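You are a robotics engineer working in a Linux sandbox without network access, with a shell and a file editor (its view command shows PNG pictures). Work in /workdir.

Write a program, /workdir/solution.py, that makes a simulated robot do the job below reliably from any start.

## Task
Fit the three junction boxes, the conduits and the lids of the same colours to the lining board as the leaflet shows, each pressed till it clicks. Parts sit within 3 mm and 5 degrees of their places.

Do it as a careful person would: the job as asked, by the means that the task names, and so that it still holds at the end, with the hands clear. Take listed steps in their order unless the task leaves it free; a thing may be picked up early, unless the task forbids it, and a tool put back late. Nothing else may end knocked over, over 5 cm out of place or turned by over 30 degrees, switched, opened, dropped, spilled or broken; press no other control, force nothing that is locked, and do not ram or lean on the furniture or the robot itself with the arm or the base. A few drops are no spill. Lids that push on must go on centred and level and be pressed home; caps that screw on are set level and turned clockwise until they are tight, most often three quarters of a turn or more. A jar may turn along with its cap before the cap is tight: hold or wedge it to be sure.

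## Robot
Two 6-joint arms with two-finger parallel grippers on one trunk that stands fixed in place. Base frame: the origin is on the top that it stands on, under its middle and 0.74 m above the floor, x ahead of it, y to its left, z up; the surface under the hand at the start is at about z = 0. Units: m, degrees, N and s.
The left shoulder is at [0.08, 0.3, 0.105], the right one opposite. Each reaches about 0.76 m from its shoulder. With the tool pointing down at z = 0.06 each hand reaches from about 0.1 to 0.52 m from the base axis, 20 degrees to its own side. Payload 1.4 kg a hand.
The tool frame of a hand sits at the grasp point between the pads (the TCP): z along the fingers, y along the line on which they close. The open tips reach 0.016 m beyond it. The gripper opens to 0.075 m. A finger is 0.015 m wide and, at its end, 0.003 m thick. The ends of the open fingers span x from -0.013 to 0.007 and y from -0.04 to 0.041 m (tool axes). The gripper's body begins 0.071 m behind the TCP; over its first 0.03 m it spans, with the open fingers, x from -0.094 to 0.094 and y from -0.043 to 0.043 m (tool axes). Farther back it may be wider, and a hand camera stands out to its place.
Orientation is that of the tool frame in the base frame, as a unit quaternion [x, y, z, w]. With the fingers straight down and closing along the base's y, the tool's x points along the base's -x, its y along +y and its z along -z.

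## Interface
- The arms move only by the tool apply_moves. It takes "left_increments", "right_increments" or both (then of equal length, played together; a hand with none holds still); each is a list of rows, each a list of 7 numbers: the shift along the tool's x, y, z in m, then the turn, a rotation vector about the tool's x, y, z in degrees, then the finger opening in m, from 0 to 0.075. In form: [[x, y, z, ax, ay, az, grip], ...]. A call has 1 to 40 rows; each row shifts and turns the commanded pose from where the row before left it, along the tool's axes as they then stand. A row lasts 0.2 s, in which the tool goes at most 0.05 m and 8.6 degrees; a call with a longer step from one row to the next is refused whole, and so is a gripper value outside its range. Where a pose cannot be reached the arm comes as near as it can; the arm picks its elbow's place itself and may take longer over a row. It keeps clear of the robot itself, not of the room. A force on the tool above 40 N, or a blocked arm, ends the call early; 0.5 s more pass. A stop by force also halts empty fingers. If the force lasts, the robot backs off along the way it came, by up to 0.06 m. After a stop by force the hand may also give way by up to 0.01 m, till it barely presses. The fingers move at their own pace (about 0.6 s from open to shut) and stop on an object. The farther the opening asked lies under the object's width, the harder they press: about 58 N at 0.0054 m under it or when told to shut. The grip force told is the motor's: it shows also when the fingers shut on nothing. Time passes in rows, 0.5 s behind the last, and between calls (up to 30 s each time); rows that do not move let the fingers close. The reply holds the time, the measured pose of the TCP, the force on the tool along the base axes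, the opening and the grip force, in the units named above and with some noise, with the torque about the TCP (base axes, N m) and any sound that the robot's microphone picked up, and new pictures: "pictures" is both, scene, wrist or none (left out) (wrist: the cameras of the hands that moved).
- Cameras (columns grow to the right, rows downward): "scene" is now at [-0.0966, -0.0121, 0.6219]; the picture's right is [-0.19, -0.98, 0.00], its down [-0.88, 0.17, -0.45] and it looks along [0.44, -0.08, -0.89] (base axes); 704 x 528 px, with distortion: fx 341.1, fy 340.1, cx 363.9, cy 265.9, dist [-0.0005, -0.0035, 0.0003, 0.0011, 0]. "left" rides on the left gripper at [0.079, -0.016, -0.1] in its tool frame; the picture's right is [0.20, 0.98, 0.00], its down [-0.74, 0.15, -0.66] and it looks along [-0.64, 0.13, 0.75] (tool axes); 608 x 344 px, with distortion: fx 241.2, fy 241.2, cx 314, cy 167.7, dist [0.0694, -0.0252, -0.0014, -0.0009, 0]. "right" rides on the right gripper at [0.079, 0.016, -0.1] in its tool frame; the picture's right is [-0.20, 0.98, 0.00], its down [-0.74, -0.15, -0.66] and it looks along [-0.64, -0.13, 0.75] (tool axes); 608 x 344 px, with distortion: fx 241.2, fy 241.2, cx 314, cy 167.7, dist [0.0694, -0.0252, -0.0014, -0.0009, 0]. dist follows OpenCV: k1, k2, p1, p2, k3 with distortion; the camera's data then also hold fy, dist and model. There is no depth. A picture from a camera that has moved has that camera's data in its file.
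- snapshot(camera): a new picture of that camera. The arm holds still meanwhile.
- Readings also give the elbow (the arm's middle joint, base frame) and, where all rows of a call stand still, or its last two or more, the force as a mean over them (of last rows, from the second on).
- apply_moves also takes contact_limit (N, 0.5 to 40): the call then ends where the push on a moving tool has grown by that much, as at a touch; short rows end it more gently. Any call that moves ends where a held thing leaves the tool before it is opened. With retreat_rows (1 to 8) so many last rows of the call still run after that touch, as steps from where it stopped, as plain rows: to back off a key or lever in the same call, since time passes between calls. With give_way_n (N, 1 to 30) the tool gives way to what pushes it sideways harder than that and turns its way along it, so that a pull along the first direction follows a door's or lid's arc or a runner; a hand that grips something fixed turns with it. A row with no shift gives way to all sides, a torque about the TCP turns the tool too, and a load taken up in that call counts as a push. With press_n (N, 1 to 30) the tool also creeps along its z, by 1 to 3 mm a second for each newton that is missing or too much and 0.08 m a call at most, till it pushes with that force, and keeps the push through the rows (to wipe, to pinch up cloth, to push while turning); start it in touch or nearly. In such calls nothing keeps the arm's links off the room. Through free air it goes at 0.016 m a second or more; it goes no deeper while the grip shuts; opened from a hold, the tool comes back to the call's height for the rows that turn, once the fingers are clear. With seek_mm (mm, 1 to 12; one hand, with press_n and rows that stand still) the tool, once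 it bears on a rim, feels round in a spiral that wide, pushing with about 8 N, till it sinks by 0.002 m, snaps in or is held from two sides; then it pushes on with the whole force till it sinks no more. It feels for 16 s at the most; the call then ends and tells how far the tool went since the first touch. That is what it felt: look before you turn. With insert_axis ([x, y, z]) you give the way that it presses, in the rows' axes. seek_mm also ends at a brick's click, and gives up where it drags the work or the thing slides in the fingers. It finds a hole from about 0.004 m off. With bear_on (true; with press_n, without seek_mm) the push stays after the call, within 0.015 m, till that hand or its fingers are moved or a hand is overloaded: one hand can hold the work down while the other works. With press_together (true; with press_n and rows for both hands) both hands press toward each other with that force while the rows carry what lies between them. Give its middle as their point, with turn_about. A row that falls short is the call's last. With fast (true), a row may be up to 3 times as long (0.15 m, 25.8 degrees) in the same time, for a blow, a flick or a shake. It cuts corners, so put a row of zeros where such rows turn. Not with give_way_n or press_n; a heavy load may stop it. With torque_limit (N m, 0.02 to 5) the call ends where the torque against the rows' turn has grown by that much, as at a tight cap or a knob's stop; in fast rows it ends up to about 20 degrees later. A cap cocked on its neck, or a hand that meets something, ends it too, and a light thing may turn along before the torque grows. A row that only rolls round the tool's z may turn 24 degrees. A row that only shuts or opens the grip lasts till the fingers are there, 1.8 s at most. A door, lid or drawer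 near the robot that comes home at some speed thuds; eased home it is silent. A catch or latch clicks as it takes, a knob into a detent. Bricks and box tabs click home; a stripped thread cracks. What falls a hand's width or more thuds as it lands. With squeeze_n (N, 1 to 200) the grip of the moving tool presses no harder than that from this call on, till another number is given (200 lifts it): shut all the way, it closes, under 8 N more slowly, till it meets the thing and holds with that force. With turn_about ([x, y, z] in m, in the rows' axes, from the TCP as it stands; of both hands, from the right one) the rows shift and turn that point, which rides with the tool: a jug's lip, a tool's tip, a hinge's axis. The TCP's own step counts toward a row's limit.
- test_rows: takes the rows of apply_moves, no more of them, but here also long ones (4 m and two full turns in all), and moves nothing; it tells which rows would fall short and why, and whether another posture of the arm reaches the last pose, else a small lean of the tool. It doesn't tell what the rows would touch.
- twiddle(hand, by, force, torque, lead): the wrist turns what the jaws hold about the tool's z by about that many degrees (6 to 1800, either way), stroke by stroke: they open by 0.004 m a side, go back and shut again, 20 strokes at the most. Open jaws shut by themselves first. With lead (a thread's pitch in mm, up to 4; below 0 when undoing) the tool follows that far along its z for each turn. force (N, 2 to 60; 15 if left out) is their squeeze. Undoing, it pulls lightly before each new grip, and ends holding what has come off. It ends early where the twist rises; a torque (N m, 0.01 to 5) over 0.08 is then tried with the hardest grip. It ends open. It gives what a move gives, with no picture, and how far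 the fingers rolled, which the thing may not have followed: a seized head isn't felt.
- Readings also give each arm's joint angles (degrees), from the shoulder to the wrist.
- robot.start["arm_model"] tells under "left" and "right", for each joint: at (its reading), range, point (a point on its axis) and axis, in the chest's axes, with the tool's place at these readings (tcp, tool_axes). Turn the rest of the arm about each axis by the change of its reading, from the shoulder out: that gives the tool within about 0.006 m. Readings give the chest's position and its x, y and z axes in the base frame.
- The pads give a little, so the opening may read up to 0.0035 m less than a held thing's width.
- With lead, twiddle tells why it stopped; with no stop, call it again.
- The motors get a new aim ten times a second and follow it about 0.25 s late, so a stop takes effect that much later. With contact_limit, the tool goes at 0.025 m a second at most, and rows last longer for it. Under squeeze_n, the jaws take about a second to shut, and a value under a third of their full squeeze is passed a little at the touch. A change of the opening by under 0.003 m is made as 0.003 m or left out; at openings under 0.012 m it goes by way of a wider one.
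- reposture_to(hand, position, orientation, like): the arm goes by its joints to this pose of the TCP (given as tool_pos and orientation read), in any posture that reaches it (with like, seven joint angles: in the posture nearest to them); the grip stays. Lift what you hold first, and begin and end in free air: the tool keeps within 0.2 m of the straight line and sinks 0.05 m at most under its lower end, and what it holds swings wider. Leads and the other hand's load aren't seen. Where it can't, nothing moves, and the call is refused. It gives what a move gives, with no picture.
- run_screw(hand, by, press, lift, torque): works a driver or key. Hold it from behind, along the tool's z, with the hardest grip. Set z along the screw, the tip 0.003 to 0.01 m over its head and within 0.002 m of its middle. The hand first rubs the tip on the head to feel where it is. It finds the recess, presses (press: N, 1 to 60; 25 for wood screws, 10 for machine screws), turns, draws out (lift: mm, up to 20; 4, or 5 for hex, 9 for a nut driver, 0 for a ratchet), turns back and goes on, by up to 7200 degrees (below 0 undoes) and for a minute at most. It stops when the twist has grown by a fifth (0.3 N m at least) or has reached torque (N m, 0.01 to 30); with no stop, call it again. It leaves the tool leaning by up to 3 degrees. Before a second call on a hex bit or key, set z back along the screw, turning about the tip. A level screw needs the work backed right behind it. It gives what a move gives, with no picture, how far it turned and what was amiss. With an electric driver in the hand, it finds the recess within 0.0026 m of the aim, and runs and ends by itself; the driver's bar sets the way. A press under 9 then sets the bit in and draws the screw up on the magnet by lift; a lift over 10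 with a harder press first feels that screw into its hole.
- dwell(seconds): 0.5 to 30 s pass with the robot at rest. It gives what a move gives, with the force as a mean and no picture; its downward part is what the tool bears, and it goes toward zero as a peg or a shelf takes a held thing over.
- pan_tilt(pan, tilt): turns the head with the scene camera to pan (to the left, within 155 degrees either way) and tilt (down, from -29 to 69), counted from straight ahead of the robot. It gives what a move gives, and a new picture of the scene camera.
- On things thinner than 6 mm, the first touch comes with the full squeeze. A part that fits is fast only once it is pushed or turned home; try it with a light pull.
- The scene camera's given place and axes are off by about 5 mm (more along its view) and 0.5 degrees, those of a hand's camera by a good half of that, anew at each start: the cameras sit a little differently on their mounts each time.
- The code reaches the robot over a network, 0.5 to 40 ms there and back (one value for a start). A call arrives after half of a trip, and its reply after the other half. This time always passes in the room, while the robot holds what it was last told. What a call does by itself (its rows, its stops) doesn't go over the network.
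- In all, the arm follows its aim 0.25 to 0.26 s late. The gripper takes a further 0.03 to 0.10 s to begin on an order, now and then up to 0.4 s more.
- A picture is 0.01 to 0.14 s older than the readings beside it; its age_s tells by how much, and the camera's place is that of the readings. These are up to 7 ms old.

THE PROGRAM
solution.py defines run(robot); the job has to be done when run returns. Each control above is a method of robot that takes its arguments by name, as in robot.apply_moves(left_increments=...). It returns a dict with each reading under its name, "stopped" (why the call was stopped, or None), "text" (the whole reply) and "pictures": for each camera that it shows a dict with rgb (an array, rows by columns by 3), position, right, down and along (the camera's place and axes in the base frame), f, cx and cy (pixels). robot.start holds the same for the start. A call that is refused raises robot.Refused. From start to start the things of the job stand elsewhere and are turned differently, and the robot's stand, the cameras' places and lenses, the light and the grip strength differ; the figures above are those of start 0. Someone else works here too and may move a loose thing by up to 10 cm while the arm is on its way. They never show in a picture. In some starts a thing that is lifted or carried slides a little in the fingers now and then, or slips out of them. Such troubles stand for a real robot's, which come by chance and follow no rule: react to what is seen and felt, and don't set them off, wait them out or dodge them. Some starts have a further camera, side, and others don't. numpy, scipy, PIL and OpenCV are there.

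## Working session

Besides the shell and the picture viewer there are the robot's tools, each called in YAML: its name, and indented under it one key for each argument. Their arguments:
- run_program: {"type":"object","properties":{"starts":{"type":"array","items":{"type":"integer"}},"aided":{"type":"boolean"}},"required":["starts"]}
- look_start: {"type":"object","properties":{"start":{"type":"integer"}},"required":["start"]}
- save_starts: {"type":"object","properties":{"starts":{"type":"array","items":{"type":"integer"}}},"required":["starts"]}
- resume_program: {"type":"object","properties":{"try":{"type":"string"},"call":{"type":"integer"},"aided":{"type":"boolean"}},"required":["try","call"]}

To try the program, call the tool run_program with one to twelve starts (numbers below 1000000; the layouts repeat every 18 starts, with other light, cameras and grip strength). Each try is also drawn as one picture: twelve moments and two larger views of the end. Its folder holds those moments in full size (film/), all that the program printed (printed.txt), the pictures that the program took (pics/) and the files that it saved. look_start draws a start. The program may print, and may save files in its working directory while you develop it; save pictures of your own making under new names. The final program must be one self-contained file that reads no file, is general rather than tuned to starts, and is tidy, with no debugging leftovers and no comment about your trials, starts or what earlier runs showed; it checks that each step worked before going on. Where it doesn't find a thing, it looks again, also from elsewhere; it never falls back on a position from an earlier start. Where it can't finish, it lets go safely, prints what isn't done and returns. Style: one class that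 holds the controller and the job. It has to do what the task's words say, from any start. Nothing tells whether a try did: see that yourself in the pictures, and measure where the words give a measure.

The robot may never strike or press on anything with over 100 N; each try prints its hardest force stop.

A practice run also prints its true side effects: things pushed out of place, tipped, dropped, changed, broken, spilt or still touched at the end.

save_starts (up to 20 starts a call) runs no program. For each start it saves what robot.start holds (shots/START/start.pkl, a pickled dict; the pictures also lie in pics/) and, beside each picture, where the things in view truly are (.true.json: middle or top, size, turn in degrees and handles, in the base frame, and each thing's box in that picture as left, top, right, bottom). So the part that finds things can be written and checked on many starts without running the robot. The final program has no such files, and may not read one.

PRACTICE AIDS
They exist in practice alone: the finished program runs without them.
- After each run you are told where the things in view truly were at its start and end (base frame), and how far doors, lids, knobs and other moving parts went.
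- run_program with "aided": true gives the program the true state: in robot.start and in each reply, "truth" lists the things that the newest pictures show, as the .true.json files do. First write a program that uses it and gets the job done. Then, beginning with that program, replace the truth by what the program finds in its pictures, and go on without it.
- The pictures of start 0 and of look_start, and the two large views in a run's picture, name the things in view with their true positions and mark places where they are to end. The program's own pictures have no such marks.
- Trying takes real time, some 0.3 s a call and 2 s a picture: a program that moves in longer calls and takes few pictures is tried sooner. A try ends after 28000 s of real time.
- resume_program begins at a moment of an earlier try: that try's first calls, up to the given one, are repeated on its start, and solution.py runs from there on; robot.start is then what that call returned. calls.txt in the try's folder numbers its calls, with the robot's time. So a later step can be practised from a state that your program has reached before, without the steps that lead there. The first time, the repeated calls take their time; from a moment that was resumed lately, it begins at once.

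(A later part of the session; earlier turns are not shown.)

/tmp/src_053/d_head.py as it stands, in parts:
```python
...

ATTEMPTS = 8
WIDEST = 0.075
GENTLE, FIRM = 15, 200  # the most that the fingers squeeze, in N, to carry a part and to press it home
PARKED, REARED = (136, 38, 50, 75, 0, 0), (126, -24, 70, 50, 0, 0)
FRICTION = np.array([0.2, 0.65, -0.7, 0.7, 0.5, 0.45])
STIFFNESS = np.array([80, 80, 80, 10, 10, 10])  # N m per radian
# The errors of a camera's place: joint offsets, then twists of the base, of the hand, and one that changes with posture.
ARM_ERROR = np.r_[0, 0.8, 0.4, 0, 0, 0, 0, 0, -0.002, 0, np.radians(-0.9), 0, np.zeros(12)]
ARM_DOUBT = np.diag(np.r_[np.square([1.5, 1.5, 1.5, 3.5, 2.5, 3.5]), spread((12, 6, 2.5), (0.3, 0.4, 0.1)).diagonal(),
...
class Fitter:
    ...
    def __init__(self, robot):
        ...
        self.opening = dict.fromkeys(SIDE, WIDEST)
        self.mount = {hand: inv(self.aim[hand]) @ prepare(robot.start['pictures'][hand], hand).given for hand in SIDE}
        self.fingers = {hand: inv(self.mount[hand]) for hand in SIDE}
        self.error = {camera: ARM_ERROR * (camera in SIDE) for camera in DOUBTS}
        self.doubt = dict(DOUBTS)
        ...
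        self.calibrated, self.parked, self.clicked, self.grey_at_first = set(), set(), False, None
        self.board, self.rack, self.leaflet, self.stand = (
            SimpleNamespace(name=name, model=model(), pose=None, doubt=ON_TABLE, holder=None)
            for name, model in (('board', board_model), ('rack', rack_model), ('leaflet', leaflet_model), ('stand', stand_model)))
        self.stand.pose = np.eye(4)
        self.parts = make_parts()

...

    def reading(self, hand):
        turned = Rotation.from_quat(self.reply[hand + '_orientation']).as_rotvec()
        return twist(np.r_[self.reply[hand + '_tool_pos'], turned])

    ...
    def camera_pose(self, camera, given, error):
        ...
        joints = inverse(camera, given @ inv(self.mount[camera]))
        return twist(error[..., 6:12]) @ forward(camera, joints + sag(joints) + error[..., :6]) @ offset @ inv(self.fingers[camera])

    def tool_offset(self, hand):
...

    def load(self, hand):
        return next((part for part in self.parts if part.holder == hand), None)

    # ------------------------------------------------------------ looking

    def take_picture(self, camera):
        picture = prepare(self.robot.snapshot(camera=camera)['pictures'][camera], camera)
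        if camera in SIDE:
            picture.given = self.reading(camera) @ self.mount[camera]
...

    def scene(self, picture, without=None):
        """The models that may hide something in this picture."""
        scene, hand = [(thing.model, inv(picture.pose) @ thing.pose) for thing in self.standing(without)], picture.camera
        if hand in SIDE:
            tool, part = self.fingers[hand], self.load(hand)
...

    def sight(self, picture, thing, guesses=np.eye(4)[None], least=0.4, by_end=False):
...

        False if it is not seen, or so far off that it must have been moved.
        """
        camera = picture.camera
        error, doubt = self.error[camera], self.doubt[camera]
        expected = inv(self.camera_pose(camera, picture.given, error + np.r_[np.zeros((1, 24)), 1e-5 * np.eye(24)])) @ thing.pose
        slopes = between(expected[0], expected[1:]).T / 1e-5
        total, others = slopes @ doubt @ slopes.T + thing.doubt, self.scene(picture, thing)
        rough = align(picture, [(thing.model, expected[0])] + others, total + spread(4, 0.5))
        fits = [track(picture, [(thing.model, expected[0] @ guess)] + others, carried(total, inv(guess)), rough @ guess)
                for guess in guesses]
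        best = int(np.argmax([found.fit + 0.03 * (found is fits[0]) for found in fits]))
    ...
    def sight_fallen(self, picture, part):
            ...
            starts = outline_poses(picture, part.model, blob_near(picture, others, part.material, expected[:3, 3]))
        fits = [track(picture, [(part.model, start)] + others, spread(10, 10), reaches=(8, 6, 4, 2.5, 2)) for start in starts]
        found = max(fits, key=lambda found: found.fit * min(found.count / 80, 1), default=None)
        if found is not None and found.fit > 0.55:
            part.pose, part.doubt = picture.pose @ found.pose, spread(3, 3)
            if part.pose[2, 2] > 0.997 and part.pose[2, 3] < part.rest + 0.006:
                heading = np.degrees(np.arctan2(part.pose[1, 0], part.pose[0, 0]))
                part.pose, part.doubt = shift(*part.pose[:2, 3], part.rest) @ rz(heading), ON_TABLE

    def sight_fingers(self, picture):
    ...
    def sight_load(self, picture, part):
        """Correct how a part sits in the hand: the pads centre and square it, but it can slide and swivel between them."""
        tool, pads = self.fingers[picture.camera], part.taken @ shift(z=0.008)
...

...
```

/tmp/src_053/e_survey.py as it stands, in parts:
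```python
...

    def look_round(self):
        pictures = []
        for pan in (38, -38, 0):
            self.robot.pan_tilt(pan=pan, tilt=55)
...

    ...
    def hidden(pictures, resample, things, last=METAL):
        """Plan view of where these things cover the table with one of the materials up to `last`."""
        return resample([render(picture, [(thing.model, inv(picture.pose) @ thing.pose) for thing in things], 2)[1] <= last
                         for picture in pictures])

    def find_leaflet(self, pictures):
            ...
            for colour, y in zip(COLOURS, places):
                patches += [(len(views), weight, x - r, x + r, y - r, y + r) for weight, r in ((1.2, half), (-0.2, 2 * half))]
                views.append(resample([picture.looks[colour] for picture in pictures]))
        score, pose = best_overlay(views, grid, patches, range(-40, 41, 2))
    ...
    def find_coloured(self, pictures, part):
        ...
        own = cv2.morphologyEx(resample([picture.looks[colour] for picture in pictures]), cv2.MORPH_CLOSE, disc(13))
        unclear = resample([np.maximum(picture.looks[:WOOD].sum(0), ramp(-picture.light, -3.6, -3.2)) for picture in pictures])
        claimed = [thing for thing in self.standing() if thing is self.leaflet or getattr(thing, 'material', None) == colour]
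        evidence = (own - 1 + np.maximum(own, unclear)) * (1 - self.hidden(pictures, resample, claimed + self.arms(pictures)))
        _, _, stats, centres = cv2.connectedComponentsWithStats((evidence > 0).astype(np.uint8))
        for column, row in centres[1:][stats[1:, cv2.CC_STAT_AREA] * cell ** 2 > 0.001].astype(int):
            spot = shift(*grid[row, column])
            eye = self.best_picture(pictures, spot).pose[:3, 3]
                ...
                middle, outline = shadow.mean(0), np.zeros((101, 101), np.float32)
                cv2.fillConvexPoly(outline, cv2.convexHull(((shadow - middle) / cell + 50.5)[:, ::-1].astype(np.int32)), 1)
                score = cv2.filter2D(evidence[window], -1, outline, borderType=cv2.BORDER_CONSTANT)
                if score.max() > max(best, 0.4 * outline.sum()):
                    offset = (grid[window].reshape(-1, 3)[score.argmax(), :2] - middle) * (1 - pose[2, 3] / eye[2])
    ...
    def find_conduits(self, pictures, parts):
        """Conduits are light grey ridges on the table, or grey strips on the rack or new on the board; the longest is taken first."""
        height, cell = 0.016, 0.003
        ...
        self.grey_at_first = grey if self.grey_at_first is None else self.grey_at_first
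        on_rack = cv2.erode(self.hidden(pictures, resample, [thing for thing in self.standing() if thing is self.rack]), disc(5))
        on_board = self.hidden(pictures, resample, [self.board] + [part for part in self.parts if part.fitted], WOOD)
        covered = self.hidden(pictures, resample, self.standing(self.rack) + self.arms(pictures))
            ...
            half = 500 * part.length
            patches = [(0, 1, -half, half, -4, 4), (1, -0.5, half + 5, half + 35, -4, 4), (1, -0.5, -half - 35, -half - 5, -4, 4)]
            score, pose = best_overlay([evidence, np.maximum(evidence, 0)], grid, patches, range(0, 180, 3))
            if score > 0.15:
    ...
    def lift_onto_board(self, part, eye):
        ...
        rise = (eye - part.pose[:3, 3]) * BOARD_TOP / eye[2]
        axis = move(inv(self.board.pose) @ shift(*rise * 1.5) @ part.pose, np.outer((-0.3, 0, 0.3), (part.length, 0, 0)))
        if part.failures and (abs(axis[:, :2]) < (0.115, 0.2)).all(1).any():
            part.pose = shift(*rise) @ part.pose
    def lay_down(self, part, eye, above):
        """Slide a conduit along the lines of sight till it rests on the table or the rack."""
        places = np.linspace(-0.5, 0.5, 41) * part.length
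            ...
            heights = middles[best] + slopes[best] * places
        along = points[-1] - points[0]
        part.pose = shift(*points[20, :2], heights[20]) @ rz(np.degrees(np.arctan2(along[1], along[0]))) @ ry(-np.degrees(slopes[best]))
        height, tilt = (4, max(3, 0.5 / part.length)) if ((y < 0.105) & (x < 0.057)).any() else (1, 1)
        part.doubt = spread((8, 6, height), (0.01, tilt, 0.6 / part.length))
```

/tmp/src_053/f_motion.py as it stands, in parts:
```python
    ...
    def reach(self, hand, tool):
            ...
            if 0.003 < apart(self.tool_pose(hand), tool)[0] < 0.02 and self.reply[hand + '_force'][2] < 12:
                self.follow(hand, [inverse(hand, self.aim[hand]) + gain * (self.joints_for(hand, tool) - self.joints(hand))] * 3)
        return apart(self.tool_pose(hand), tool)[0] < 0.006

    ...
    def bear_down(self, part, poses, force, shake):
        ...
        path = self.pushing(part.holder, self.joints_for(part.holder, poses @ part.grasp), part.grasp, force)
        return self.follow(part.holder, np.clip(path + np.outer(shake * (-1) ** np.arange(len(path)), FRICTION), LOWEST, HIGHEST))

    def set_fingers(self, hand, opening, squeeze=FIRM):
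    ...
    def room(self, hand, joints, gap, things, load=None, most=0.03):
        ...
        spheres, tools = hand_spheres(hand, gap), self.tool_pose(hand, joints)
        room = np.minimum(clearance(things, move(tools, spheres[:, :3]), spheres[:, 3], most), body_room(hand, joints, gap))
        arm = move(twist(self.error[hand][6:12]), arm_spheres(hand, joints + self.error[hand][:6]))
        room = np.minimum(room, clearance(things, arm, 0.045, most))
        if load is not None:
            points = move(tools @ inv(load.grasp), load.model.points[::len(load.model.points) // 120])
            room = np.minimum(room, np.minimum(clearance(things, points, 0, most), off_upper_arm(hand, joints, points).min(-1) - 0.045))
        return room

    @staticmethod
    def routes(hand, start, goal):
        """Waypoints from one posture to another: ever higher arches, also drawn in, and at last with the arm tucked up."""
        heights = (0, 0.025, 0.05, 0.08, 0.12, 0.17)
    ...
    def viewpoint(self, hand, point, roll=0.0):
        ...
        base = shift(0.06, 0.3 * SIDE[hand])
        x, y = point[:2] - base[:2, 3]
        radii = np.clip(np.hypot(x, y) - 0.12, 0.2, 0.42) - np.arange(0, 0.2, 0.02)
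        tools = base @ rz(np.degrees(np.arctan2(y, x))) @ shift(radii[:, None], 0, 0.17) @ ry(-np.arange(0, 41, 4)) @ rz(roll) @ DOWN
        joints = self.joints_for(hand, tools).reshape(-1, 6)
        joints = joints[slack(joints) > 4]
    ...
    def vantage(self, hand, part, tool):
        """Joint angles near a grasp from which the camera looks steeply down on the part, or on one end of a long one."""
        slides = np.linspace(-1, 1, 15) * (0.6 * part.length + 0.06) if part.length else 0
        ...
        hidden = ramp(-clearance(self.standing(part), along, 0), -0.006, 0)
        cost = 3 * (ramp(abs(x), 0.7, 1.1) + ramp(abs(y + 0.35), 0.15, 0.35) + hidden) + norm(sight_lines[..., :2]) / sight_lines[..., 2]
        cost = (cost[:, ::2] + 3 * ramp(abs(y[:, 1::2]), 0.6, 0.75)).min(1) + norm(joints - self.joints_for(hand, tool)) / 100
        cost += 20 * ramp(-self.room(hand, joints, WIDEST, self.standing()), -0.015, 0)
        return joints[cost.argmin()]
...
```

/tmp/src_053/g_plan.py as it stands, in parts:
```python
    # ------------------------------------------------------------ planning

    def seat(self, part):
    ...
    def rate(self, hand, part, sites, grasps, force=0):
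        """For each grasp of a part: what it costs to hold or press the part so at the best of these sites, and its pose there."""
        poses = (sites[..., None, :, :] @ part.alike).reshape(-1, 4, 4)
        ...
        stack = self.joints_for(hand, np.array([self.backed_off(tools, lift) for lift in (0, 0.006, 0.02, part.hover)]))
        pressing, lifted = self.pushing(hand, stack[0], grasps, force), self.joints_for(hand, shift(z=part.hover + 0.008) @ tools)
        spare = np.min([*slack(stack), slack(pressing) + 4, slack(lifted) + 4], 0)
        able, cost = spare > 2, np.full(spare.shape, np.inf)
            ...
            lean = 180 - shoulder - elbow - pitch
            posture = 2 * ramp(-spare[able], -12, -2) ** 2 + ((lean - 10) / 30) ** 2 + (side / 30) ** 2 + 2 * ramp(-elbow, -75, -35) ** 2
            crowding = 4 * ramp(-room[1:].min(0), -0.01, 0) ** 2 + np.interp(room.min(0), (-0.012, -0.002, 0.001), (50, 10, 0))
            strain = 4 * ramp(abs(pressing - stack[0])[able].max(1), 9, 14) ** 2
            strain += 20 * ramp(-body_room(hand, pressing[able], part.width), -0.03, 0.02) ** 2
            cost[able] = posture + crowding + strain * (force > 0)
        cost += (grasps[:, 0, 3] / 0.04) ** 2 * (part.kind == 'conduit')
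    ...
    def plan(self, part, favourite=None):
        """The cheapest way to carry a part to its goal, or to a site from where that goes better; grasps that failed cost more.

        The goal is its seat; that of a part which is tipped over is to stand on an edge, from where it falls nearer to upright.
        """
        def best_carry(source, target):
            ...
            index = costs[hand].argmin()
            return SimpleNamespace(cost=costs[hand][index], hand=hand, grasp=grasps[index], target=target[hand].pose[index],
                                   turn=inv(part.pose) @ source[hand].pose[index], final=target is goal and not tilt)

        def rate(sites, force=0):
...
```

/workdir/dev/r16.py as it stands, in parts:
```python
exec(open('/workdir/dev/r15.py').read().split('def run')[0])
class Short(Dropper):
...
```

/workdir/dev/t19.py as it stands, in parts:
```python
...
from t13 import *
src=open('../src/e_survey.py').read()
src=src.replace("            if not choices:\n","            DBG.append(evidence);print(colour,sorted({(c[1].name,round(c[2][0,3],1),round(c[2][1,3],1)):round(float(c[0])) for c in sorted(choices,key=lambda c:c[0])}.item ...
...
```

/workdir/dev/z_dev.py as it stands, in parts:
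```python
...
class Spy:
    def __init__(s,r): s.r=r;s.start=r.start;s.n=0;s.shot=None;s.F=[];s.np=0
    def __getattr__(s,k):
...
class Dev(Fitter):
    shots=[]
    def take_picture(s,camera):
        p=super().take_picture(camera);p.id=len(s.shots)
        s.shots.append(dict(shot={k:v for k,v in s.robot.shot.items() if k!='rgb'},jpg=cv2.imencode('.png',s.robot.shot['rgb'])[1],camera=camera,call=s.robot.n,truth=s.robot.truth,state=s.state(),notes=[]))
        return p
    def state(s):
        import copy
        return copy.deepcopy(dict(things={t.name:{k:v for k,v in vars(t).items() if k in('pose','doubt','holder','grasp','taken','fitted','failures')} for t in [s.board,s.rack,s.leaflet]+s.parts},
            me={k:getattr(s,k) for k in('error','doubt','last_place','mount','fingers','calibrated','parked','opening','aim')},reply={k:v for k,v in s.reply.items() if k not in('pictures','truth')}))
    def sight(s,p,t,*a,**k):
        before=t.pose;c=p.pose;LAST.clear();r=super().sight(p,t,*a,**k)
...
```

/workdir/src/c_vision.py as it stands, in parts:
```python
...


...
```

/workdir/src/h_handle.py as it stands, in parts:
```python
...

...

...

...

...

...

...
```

```bash
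cd /workdir/dev; cat > /tmp/ed2.py <<'E'
import sys; sys.path.insert(0,'/workdir/dev')
from sub import *
D='d_head.py'
sub(D,'''ATTEMPTS = 8
WIDEST = 0.075
GENTLE, FIRM = 15, 200  # the most that the fingers squeeze, in N, to carry a part and to press it home
PARKED, REARED = (136, 38, 50, 75, 0, 0), (126, -24, 70, 50, 0, 0)
FRICTION = np.array([0.2, 0.65, -0.7, 0.7, 0.5, 0.45])
STIFFNESS = np.array([80, 80, 80, 10, 10, 10])  # N m per radian
# The errors of a camera's place: joint offsets, then twists of the base, of the hand, and one that changes with posture.
''','''ATTEMPTS = 8  # for each part
WIDEST = 0.075
GENTLE, FIRM = 15, 200  # the most that the fingers squeeze, in N, to carry a part and to press it home
PARKED, REARED = (136, 38, 50, 75, 0, 0), (126, -24, 70, 50, 0, 0)  # folded postures that hide different areas
FRICTION = np.array([0.2, 0.65, -0.7, 0.7, 0.5, 0.45])  # how far each joint trails; the signs give a shake's pattern
STIFFNESS = np.array([80, 80, 80, 10, 10, 10])  # N m per radian
# The errors of a camera's place: joint offsets, then twists of the base, of the hand, and one that varies with posture.
''')
sub(D,'''        self.board, self.rack, self.leaflet, self.stand = (
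            SimpleNamespace(name=name, model=model(), pose=None, doubt=ON_TABLE, holder=None)
            for name, model in (('board', board_model), ('rack', rack_model), ('leaflet', leaflet_model), ('stand', stand_model)))
''','''        self.board, self.rack, self.leaflet, self.stand = (
            SimpleNamespace(model=model(), material=None, pose=None, doubt=ON_TABLE, holder=None)
            for model in (board_model, rack_model, leaflet_model, stand_model))
''')
sub(D,'''        self.mount = {hand: inv(self.aim[hand]) @ prepare(robot.start['pictures'][hand], hand).given for hand in SIDE}
        self.fingers = {hand: inv(self.mount[hand]) for hand in SIDE}
''','''        # Each hand's camera as it is said to sit on the tool, and the tool as that camera truly sees it.
        self.mount = {hand: inv(self.aim[hand]) @ prepare(robot.start['pictures'][hand], hand).given for hand in SIDE}
        self.fingers = {hand: inv(self.mount[hand]) for hand in SIDE}
''')
sub(D,'''    def reading(self, hand):
''','''    def reading(self, hand):
        """The tool's pose as the robot reads it."""
''')
sub(D,'''        return twist(error[..., 6:12]) @ forward(camera, joints + sag(joints) + error[..., :6]) @ offset @ inv(self.fingers[camera])
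''','''        tool = twist(error[..., 6:12]) @ forward(camera, joints + sag(joints) + error[..., :6]) @ offset
        return tool @ inv(self.fingers[camera])
''')
sub(D,'''    def load(self, hand):
''','''    def load(self, hand):
        """The part that this hand holds, if any."""
''')
sub(D,'''    def take_picture(self, camera):
''','''    def take_picture(self, camera):
        """A new picture with its camera's pose; the error that varies with posture fades as the camera moves on."""
''')
sub(D,'''        scene, hand = [(thing.model, inv(picture.pose) @ thing.pose) for thing in self.standing(without)], picture.camera
''','''        scene, hand = in_view(picture, self.standing(without)), picture.camera
''')
sub('c_vision.py','''def project(picture, points):''','''def in_view(picture, things):
    """The scene of these things as the picture's camera sees it."""
    return [(thing.model, inv(picture.pose) @ thing.pose) for thing in things]


def project(picture, points):''')
sub(D,'''        False if it is not seen, or so far off that it must have been moved.
''','''        False if it is not seen, or so far off that it must have been moved. The best of the guessed turns is taken;
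        with `by_end`, a conduit's place along its axis is told by its end.
''')
sub(D,'''        expected = inv(self.camera_pose(camera, picture.given, error + np.r_[np.zeros((1, 24)), 1e-5 * np.eye(24)])) @ thing.pose
''','''        expected = inv(self.camera_pose(camera, picture.given, error + 1e-5 * np.eye(25, 24, -1))) @ thing.pose
''')
sub(D,'''        fits = [track(picture, [(thing.model, expected[0] @ guess)] + others, carried(total, inv(guess)), rough @ guess)
''','''        fits = [track(picture, [(thing.model, expected[0] @ guess)] + others, carried(total, inv(guess)), rough @ guess)
''')
sub(D,'''        fits = [track(picture, [(part.model, start)] + others, spread(10, 10), reaches=(8, 6, 4, 2.5, 2)) for start in starts]
''','''        fits = [track(picture, [(part.model, start)] + others, spread(10, 10), reaches=(8, 6, 4, 2.5, 2))
                for start in starts]
''')
sub(D,'''                heading = np.degrees(np.arctan2(part.pose[1, 0], part.pose[0, 0]))
                part.pose, part.doubt = shift(*part.pose[:2, 3], part.rest) @ rz(heading), ON_TABLE
''','''                part.pose, part.doubt = shift(*part.pose[:2, 3], part.rest) @ rz(heading_of(part.pose[:, 0])), ON_TABLE
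''')
sub(D,'''        """Correct how a part sits in the hand: the pads centre and square it, but it can slide and swivel between them."""''',
'''        """Correct how a part sits in the hand: the pads centre and square it, but it can slide and swivel."""''')

S='e_survey.py'
sub(S,'''    def look_round(self):
''','''    def look_round(self):
        """The head camera's pictures of the left, the right and the middle of the table."""
''')
sub(S,'''        return resample([render(picture, [(thing.model, inv(picture.pose) @ thing.pose) for thing in things], 2)[1] <= last
                         for picture in pictures])
''','''        return resample([render(picture, in_view(picture, things), 2) <= last for picture in pictures])
''')
sub(S,'''                patches += [(len(views), weight, x - r, x + r, y - r, y + r) for weight, r in ((1.2, half), (-0.2, 2 * half))]
''','''                for weight, r in ((1.2, half), (-0.2, 2 * half)):
                    patches.append((len(views), weight, x - r, x + r, y - r, y + r))
''')
sub(S,'''        unclear = resample([np.maximum(picture.looks[:WOOD].sum(0), ramp(-picture.light, -3.6, -3.2)) for picture in pictures])
        claimed = [thing for thing in self.standing() if thing is self.leaflet or getattr(thing, 'material', None) == colour]
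        evidence = (own - 1 + np.maximum(own, unclear)) * (1 - self.hidden(pictures, resample, claimed + self.arms(pictures)))
''','''        unclear = resample([np.maximum(picture.looks[:WOOD].sum(0), ramp(-picture.light, -3.6, -3.2))
                            for picture in pictures])
        claimed = [thing for thing in self.standing() if thing is self.leaflet or thing.material == colour]
        covered = self.hidden(pictures, resample, claimed + self.arms(pictures))
        evidence = (own - 1 + np.maximum(own, unclear)) * (1 - covered)
''')
sub(S,'''                cv2.fillConvexPoly(outline, cv2.convexHull(((shadow - middle) / cell + 50.5)[:, ::-1].astype(np.int32)), 1)
                score = cv2.filter2D(evidence[window], -1, outline, borderType=cv2.BORDER_CONSTANT)
''','''                cells = ((shadow - middle) / cell + 50.5)[:, ::-1].astype(np.int32)
                cv2.fillConvexPoly(outline, cv2.convexHull(cells), 1)
                score = correlate(evidence[window], outline)
''')
sub(S,'''        """Conduits are light grey ridges on the table, or grey strips on the rack or new on the board; the longest is taken first."""''',
'''        """Conduits are light grey ridges on the table, or grey strips on the rack or new on the board."""''')
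sub(S,'''        on_rack = cv2.erode(self.hidden(pictures, resample, [thing for thing in self.standing() if thing is self.rack]), disc(5))
''','''        rack = [thing for thing in self.standing() if thing is self.rack]
        on_rack = cv2.erode(self.hidden(pictures, resample, rack), disc(5))
''')
sub(S,'''            patches = [(0, 1, -half, half, -4, 4), (1, -0.5, half + 5, half + 35, -4, 4), (1, -0.5, -half - 35, -half - 5, -4, 4)]
''','''            patches = [(0, 1, -half, half, -4, 4)] + [(1, -0.5, x, x + 30, -4, 4) for x in (half + 5, -half - 35)]
''')
sub(S,'''        axis = move(inv(self.board.pose) @ shift(*rise * 1.5) @ part.pose, np.outer((-0.3, 0, 0.3), (part.length, 0, 0)))
''','''        on_board = inv(self.board.pose) @ shift(*rise * 1.5) @ part.pose
        axis = move(on_board, np.outer((-0.3, 0, 0.3), (part.length, 0, 0)))
''')
sub(S,'''        along = points[-1] - points[0]
        part.pose = shift(*points[20, :2], heights[20]) @ rz(np.degrees(np.arctan2(along[1], along[0]))) @ ry(-np.degrees(slopes[best]))
''','''        turned = rz(heading_of(points[-1] - points[0])) @ ry(-np.degrees(slopes[best]))
        part.pose = shift(*points[20, :2], heights[20]) @ turned
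''')
sub(S,'''        """Slide a conduit along the lines of sight till it rests on the table or the rack."""''',
'''        """Slide a conduit, seen this far above its axis, along the lines of sight till it rests on table or rack."""''')

M='f_motion.py'
sub(M,'''                self.follow(hand, [inverse(hand, self.aim[hand]) + gain * (self.joints_for(hand, tool) - self.joints(hand))] * 3)
''','''                lag = self.joints_for(hand, tool) - self.joints(hand)
                self.follow(hand, [inverse(hand, self.aim[hand]) + gain * lag] * 3)
''')
sub(M,'''        return self.follow(part.holder, np.clip(path + np.outer(shake * (-1) ** np.arange(len(path)), FRICTION), LOWEST, HIGHEST))
''','''        path += np.outer(shake * (-1) ** np.arange(len(path)), FRICTION)
        return self.follow(part.holder, np.clip(path, LOWEST, HIGHEST))
''')
sub(M,'''        room = np.minimum(clearance(things, move(tools, spheres[:, :3]), spheres[:, 3], most), body_room(hand, joints, gap))
        arm = move(twist(self.error[hand][6:12]), arm_spheres(hand, joints + self.error[hand][:6]))
        room = np.minimum(room, clearance(things, arm, 0.045, most))
        if load is not None:
            points = move(tools @ inv(load.grasp), load.model.points[::len(load.model.points) // 120])
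            room = np.minimum(room, np.minimum(clearance(things, points, 0, most), off_upper_arm(hand, joints, points).min(-1) - 0.045))
        return room
''','''        arm = move(twist(self.error[hand][6:12]), arm_spheres(hand, joints + self.error[hand][:6]))
        rooms = [clearance(things, move(tools, spheres[:, :3]), spheres[:, 3], most),
                 clearance(things, arm, 0.045, most), body_room(hand, joints, gap)]
        if load is not None:
            points = move(tools @ inv(load.grasp), load.model.points[::len(load.model.points) // 120])
            rooms += [clearance(things, points, 0, most), off_upper_arm(hand, joints, points).min(-1) - 0.045]
        return np.min(rooms, 0)
''')
sub(M,'''        """Waypoints from one posture to another: ever higher arches, also drawn in, and at last with the arm tucked up."""''',
'''        """Waypoints from one posture to another: ever higher arches, also drawn in, at last with the arm tucked up."""''')
sub(M,'''        tools = base @ rz(np.degrees(np.arctan2(y, x))) @ shift(radii[:, None], 0, 0.17) @ ry(-np.arange(0, 41, 4)) @ rz(roll) @ DOWN
''','''        tools = base @ rz(heading_of(out)) @ shift(radii[:, None], 0, 0.17) @ ry(-np.arange(0, 41, 4)) @ rz(roll) @ DOWN
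''')
sub(M,'''        x, y = point[:2] - base[:2, 3]
        radii = np.clip(np.hypot(x, y) - 0.12, 0.2, 0.42) - np.arange(0, 0.2, 0.02)
''','''        out = point[:2] - base[:2, 3]
        radii = np.clip(norm(out) - 0.12, 0.2, 0.42) - np.arange(0, 0.2, 0.02)
''')
sub(M,'''        """Joint angles near a grasp from which the camera looks steeply down on the part, or on one end of a long one."""''',
'''        """Joint angles near a grasp from which the camera looks steeply down on a part, or on one end of a conduit."""''')
sub(M,'''        cost = 3 * (ramp(abs(x), 0.7, 1.1) + ramp(abs(y + 0.35), 0.15, 0.35) + hidden) + norm(sight_lines[..., :2]) / sight_lines[..., 2]
        cost = (cost[:, ::2] + 3 * ramp(abs(y[:, 1::2]), 0.6, 0.75)).min(1) + norm(joints - self.joints_for(hand, tool)) / 100
''','''        slant = norm(sight_lines[..., :2]) / sight_lines[..., 2]
        cost = 3 * (ramp(abs(x), 0.7, 1.1) + ramp(abs(y + 0.35), 0.15, 0.35) + hidden) + slant
        cost = (cost[:, ::2] + 3 * ramp(abs(y[:, 1::2]), 0.6, 0.75)).min(1)
        cost += norm(joints - self.joints_for(hand, tool)) / 100
''')

P='g_plan.py'
sub(P,'''    # ------------------------------------------------------------ planning
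''','''    # ------------------------------------------------------------ planning
''')
sub(P,'''        """For each grasp of a part: what it costs to hold or press the part so at the best of these sites, and its pose there."""''',
'''        """For each grasp: the cost of holding or pressing the part so at the best of these sites, and that pose."""''')
sub(P,'''        pressing, lifted = self.pushing(hand, stack[0], grasps, force), self.joints_for(hand, shift(z=part.hover + 0.008) @ tools)
''','''        pressing = self.pushing(hand, stack[0], grasps, force)
        lifted = self.joints_for(hand, shift(z=part.hover + 0.008) @ tools)
''')
sub(P,'''            posture = 2 * ramp(-spare[able], -12, -2) ** 2 + ((lean - 10) / 30) ** 2 + (side / 30) ** 2 + 2 * ramp(-elbow, -75, -35) ** 2
            crowding = 4 * ramp(-room[1:].min(0), -0.01, 0) ** 2 + np.interp(room.min(0), (-0.012, -0.002, 0.001), (50, 10, 0))
''','''            posture = 2 * ramp(-spare[able], -12, -2) ** 2 + ((lean - 10) / 30) ** 2 + (side / 30) ** 2
            posture += 2 * ramp(-elbow, -75, -35) ** 2
            crowding = 4 * ramp(-room[1:].min(0), -0.01, 0) ** 2
            crowding += np.interp(room.min(0), (-0.012, -0.002, 0.001), (50, 10, 0))
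''')
sub(P,'''        """The cheapest way to carry a part to its goal, or to a site from where that goes better; grasps that failed cost more.

        The goal is its seat; that of a part which is tipped over is to stand on an edge, from where it falls nearer to upright.
''','''        """The cheapest way to carry a part to its goal, or to a site from where that goes better.

        The goal is its seat; a part that is tipped over is first stood on an edge, from where it falls nearer to
        upright. Grasps that failed cost more.
''')
sub(P,'''            return SimpleNamespace(cost=costs[hand][index], hand=hand, grasp=grasps[index], target=target[hand].pose[index],
                                   turn=inv(part.pose) @ source[hand].pose[index], final=target is goal and not tilt)
''','''            return SimpleNamespace(
                cost=costs[hand][index], hand=hand, grasp=grasps[index], target=target[hand].pose[index],
                turn=inv(part.pose) @ source[hand].pose[index], final=target is goal and not tilt)
''')

H='h_handle.py'
sub(H,'''        self.bear_down(part, seat @ shift(x, y, part.catch - 0.002) @ rz(2 * swell * np.sin(0.7 * phase)), 3, 1.2 * swell)
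''','''        poses = seat @ shift(x, y, part.catch - 0.002) @ rz(2 * swell * np.sin(0.7 * phase))
        self.bear_down(part, poses, 3, 1.2 * swell)
''')
sub(H,'''        still = np.array([seat] * 6)
        rocking = seat @ twist(np.outer(0.05 * np.sin(np.linspace(0, 2 * np.pi, 13)), np.r_[0, 0, 0, part.grasp[:3, 1]]))
''','''        still, angles = np.array([seat] * 6), 0.05 * np.sin(np.linspace(0, 2 * np.pi, 13))
        rocking = seat @ twist(np.outer(angles, np.r_[0, 0, 0, part.grasp[:3, 1]]))
''')
sub(H,'''        """A conduit that got caught has swivelled in the fingers: it sticks out farther than was thought at the end that rose."""''',
'''        """A conduit that got caught has swivelled: the end that rose sticks out farther than was thought."""''')
sub(H,'''            self.glide(hand, *shift((x, 0), (y, 0), part.catch + np.array([0.006, -0.001])) @ seat @ part.grasp, step=0.004)
''','''            descent = shift((x, 0), (y, 0), part.catch + np.array([0.006, -0.001])) @ seat
            self.glide(hand, *descent @ part.grasp, step=0.004)
''')
sub(H,'''        """Draw the hands up, and put down on the table whatever they hold; fingers that lost a part take a moment to shut."""
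        self.reply = self.robot.dwell(seconds=1.5)
''','''        """Draw the hands up, and put down on the table whatever they hold."""
        self.reply = self.robot.dwell(seconds=1.5)  # fingers that lost their part take a moment to shut
''')
sub(H,'''                free, back = (self.rate(hand, part, sites, part.grasp[None]) for sites in (self.free_sites(part, resting_tilt(part)), part.pose))
''','''                free = self.rate(hand, part, self.free_sites(part, resting_tilt(part)), part.grasp[None])
                back = self.rate(hand, part, part.pose, part.grasp[None])
''')
sub(H,'''        """Look at a loose part with the hand's camera."""''','''        """Look at a loose part with the hand's camera; `afresh`, one that had a setback may lie any way."""''')
sub(H,'''    def pick_up(self, part, carry):
''','''    def pick_up(self, part, carry):
        """Close the fingers on a part, feel that they have it, and lift it."""
''')
sub(H,'''    def let_go(self, hand, part):
''','''    def let_go(self, hand, part):
        """Open the fingers as far as there is room, and draw them off."""
''')
sub(H,'''    def insert(self, hand, part, seat):
''','''    def insert(self, hand, part, seat):
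        """Line a held part up over its seat, feel it in and press it till it clicks; feel wider if it does not."""
''')
sub(H,'''    def persist(self, part):
''','''    def persist(self, part):
        """Fit a part, trying anew after each setback; False if all attempts fail."""
''')
sub('../dev/z_dev.py',"s.r=r;s.start=r.start;","s.r=r;s.start=r.start;s.Refused=r.Refused;")
sub('../dev/z_dev.py','''    shots=[]
''','''    shots=[]
    def __init__(s,r):
        super().__init__(r)
        for n in('board','rack','leaflet','stand'): getattr(s,n).name=n
    def succeeds(s,label,step):
        def logged():
            try: step()
            except Exception as e:
                import traceback
                if not isinstance(e,Setback): log(traceback.format_exc())
                s.note(SimpleNamespace(name=label),e);raise
        return super().succeeds(label,logged)
''')
sub('../dev/z_dev.py',";print('SETBACK #%d'%s.robot.n,p.name,e)","")
E
python3 /tmp/ed2.py; cd ..; ./mkfinal; wc -l solution.py; awk 'length($0)>120{print FILENAME":"FNR": "$0}' solution.py; grep -n "\.name" solution.py; cat dev/t20.py
```

```text
1652 solution.py
1635:            if self.succeeds(part.name, partial(self.attempt, part, again=number > 0)):
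1647:        undone = [part.name for part in self.parts if not part.fitted]
from t13 import *
def world(n):
    F=Fitter(Fake(n));W=pickle.load(open(f'/tmp/world{n}.pkl','rb'))
    for t in [F.board,F.rack,F.leaflet]+F.parts:
        if t.name in W: t.pose,t.doubt=W[t.name]
    return F
def desc(F,part,c):
    o=''
    for T in (part.pose@c.turn,c.target):
        q=F.joints_for(c.hand,T@c.grasp);r=F.room(c.hand,F.joints_for(c.hand,np.array([F.backed_off(T@c.grasp,l) for l in(0,.006,.02,part.hover)])),part.width+0.005,F.standing(part))
        o+=' l%.0f s%.0f r%.0f'%(180-q[1:4].sum(),q[4],r[1:].min()*1000)
    return '%s%s %.1f%s%s'%(c.hand[0],'' if c.final else '*',c.cost,o,' x%.0f'%(c.grasp[0,3]*1000) if part.kind=='conduit' else '')
if __name__=='__main__':
  for n in eval(sys.argv[1]):
    F=world(n);out=[];t0=time.time()
    for part in F.parts:
        if part.pose is None: continue
        for k in range(4):
            try: c=F.plan(part)
            except Setback as e: out.append(part.name+' FAIL');break
            if not c.final or c.cost>4 or k: out.append(part.name+' '+desc(F,part,c))
            part.pose=c.target
            if c.final: break
        part.pose=F.seat(part)
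    print(n%18,'y%.2f'%F.board.pose[1,3],'%.0fs'%(time.time()-t0),' | '.join(out),flush=True)
```

```bash
cd /workdir/dev; cat >> lib.py <<'E'
_init=Fitter.__init__
def _named(s,r):
    _init(s,r)
    for n in('board','rack','leaflet','stand'): getattr(s,n).name=n
Fitter.__init__=_named
E
cat > eq.py <<'E'
# compare two source trees on recorded pictures
import glob,pickle,sys,copy,numpy as np,cv2,types
def mod(d):
    m=types.ModuleType('m');exec(compile(''.join(open(f).read() for f in sorted(glob.glob(d+'/[a-y]_*.py'))),d,'exec'),m.__dict__);return m
A,B=mod(sys.argv[1]),mod('/workdir/src')
class Fake: start=pickle.load(open('../shots/13/start.pkl','rb'))
def load(M,s):
    F=M.Fitter(Fake());st=copy.deepcopy(s['state'])
    for n,t in zip(['board','rack','leaflet']+[p.name for p in F.parts],[F.board,F.rack,F.leaflet]+F.parts): vars(t).update(st['things'][n])
    vars(F).update(st['me']);F.reply=st['reply'];p=M.prepare(dict(s['shot'],rgb=cv2.imdecode(s['jpg'],1)),s['camera'])
    if p.camera in M.SIDE: p.given=F.reading(p.camera)@F.mount[p.camera]
    p.pose=F.camera_pose(p.camera,p.given,F.error[p.camera]);return F,p
def job(M,S):
    out={}
    F=load(M,S[2])[0];P=[load(M,s)[1] for s in S[:3]];F.park=lambda **k:None;F.look_round=lambda:P;F.survey()
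    out['survey']=[t.pose for t in F.standing()]
    for part in F.parts[::2]:
        if part.pose is None: continue
        c=F.plan(part);out['plan'+part.name]=[c.cost,c.grasp,c.target,F.vantage(c.hand,part,part.pose@c.turn@c.grasp),F.viewpoint(c.hand,part.pose[:3,3],20)]
    for i,s in enumerate(S):
        if s['camera']=='scene':
            if i>5 and all(x['camera']=='scene' for x in S[i-2:i]) and S[i+1]['camera']!='scene':
                G=load(M,s)[0];G.grey_at_first=F.grey_at_first;P=[load(M,x)[1] for x in S[i-2:i+1]];G.park=lambda **k:None;G.look_round=lambda:P;G.survey();out['survey%d'%i]=[t.pose for t in G.standing()]
            continue
        G,p=load(M,s);part=G.load(p.camera)
        if part is not None and i%3==0: out['load%d'%i]=[G.sight_load(p,part),part.grasp,G.room(p.camera,G.joints(p.camera)[None],0.05,G.standing(),part)]
        for name,_,_ in s['notes'][:1]:
            t=next((t for t in G.parts if t.name==name and t.holder is None and t.pose is not None),None)
            if t is None: continue
            if t.failures and S[i-1]['camera']=='scene': G.sight_fallen(p,t);out['fallen%d'%i]=[t.pose]
            if i%3==1: out['sight%d'%i]=[G.sight(p,t,t.guesses,by_end=t.kind=='conduit'),t.pose,G.error[p.camera]]
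    return out
for run in sys.argv[2:]:
    S=pickle.load(open(f'../runs/{run}/shots.pkl','rb'));a,b=job(A,S),job(B,S)
    d={k:max(np.abs(np.asarray(x,float)-np.asarray(y,float)).max() for x,y in zip(a[k],b[k])) for k in a}
    print(run,len(a),len(b),{k:float('%.2g'%v) for k,v in d.items() if v>1e-6})
E
OMP_NUM_THREADS=1 python3 eq.py /tmp/src_053 050_start213 052_start244 052_start246 > /tmp/a.txt 2>&1 & OMP_NUM_THREADS=1 python3 eq.py /tmp/src_053 050_start232 052_start249 051_start238; wait; cat /tmp/a.txt
```

```text
050_start232 31 31 {}
052_start249 17 17 {}
051_start238 27 27 {}
050_start213 26 26 {}
052_start244 23 23 {}
052_start246 23 23 {}
```

```bash
cd /workdir; ./mkfinal; rm -rf /tmp/src_054; cp -r src /tmp/src_054; cp solution.py /tmp/solution_054.py; grep -n "open(\|pickle\|truth\|log(" solution.py; sed -n '/# the whole job/,$p;/------ the whole job/,$p' solution.py | uniq
```

```text
438:    level = np.log(cv2.GaussianBlur(rgb, (0, 0), 0.8) + 6)
461:        sharp=np.log(cv2.GaussianBlur(rgb, (0, 0), 0.6) + 20))
    # ------------------------------------------------------------ the whole job

    def free_hands(self):
        """Draw the hands up, and put down on the table whatever they hold."""
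        self.reply = self.robot.dwell(seconds=1.5)  # fingers that lost their part take a moment to shut
        for hand in set(SIDE) - self.parked:
            part = self.load(hand)
            if part is not None and self.reply[hand + '_finger_gap'] < 0.0015:
                part.pose = part.holder = None
            if self.load(hand) is None:
                self.set_fingers(hand, max(self.opening[hand], self.reply[hand + '_finger_gap'] + 0.005))
            above = self.backed_off(self.tool_pose(hand), 0.04)
            if above[2, 3] < 0.16 and slack(self.joints_for(hand, above)) > -3:
                self.glide(hand, above)
            if self.load(hand) is not None:
                free = self.rate(hand, part, self.free_sites(part, resting_tilt(part)), part.grasp[None])
                back = self.rate(hand, part, part.pose, part.grasp[None])
                self.set_down(hand, part, (free if free.cost < back.cost + 5 else back).pose[0])

    def lower_loads(self):
        """Lower a part that can be carried nowhere till it touches something, and let it go there."""
        for part in filter(None, map(self.load, SIDE)):
            below = shift(z=part.rest - self.held_pose(part)[2, 3]) @ self.tool_pose(part.holder)
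            self.glide(part.holder, below, contact_limit=8)
            self.let_go(part.holder, part)

    def succeeds(self, label, step):
        """Try a step; it also fails if the robot refuses a call or a computation finds no solution."""
        try:
            step()
        except (Setback, self.robot.Refused, ValueError) as setback:
            print(f'{label}: {setback}')
            return False
        return True

    def attempt(self, part, again):
        """Find a part and fit it; after a setback, first clear the hands and survey the table anew."""
        if again:
            self.free_hands()
        if again or self.board.pose is None:
            self.survey()
        if part.pose is None:
            self.search(part)
        self.fit(part)

    def persist(self, part):
        """Fit a part, trying anew after each setback; False if all attempts fail."""
        for number in range(ATTEMPTS):
            if self.succeeds(part.name, partial(self.attempt, part, again=number > 0)):
                return True
            part.failures += part.plans[-1:]
        return False

    def work(self):
        """Fit the parts in their order for as long as that works, and end with empty hands, folded away."""
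        for part in self.parts:
            if not self.persist(part):
                break
        for step in (self.free_hands, self.lower_loads, self.park):
            self.succeeds('standing down', step)
        undone = [part.name for part in self.parts if not part.fitted]
        print('Not done: ' + ', '.join(undone) if undone else 'All parts are fitted.')

def run(robot):
    Fitter(robot).work()
```

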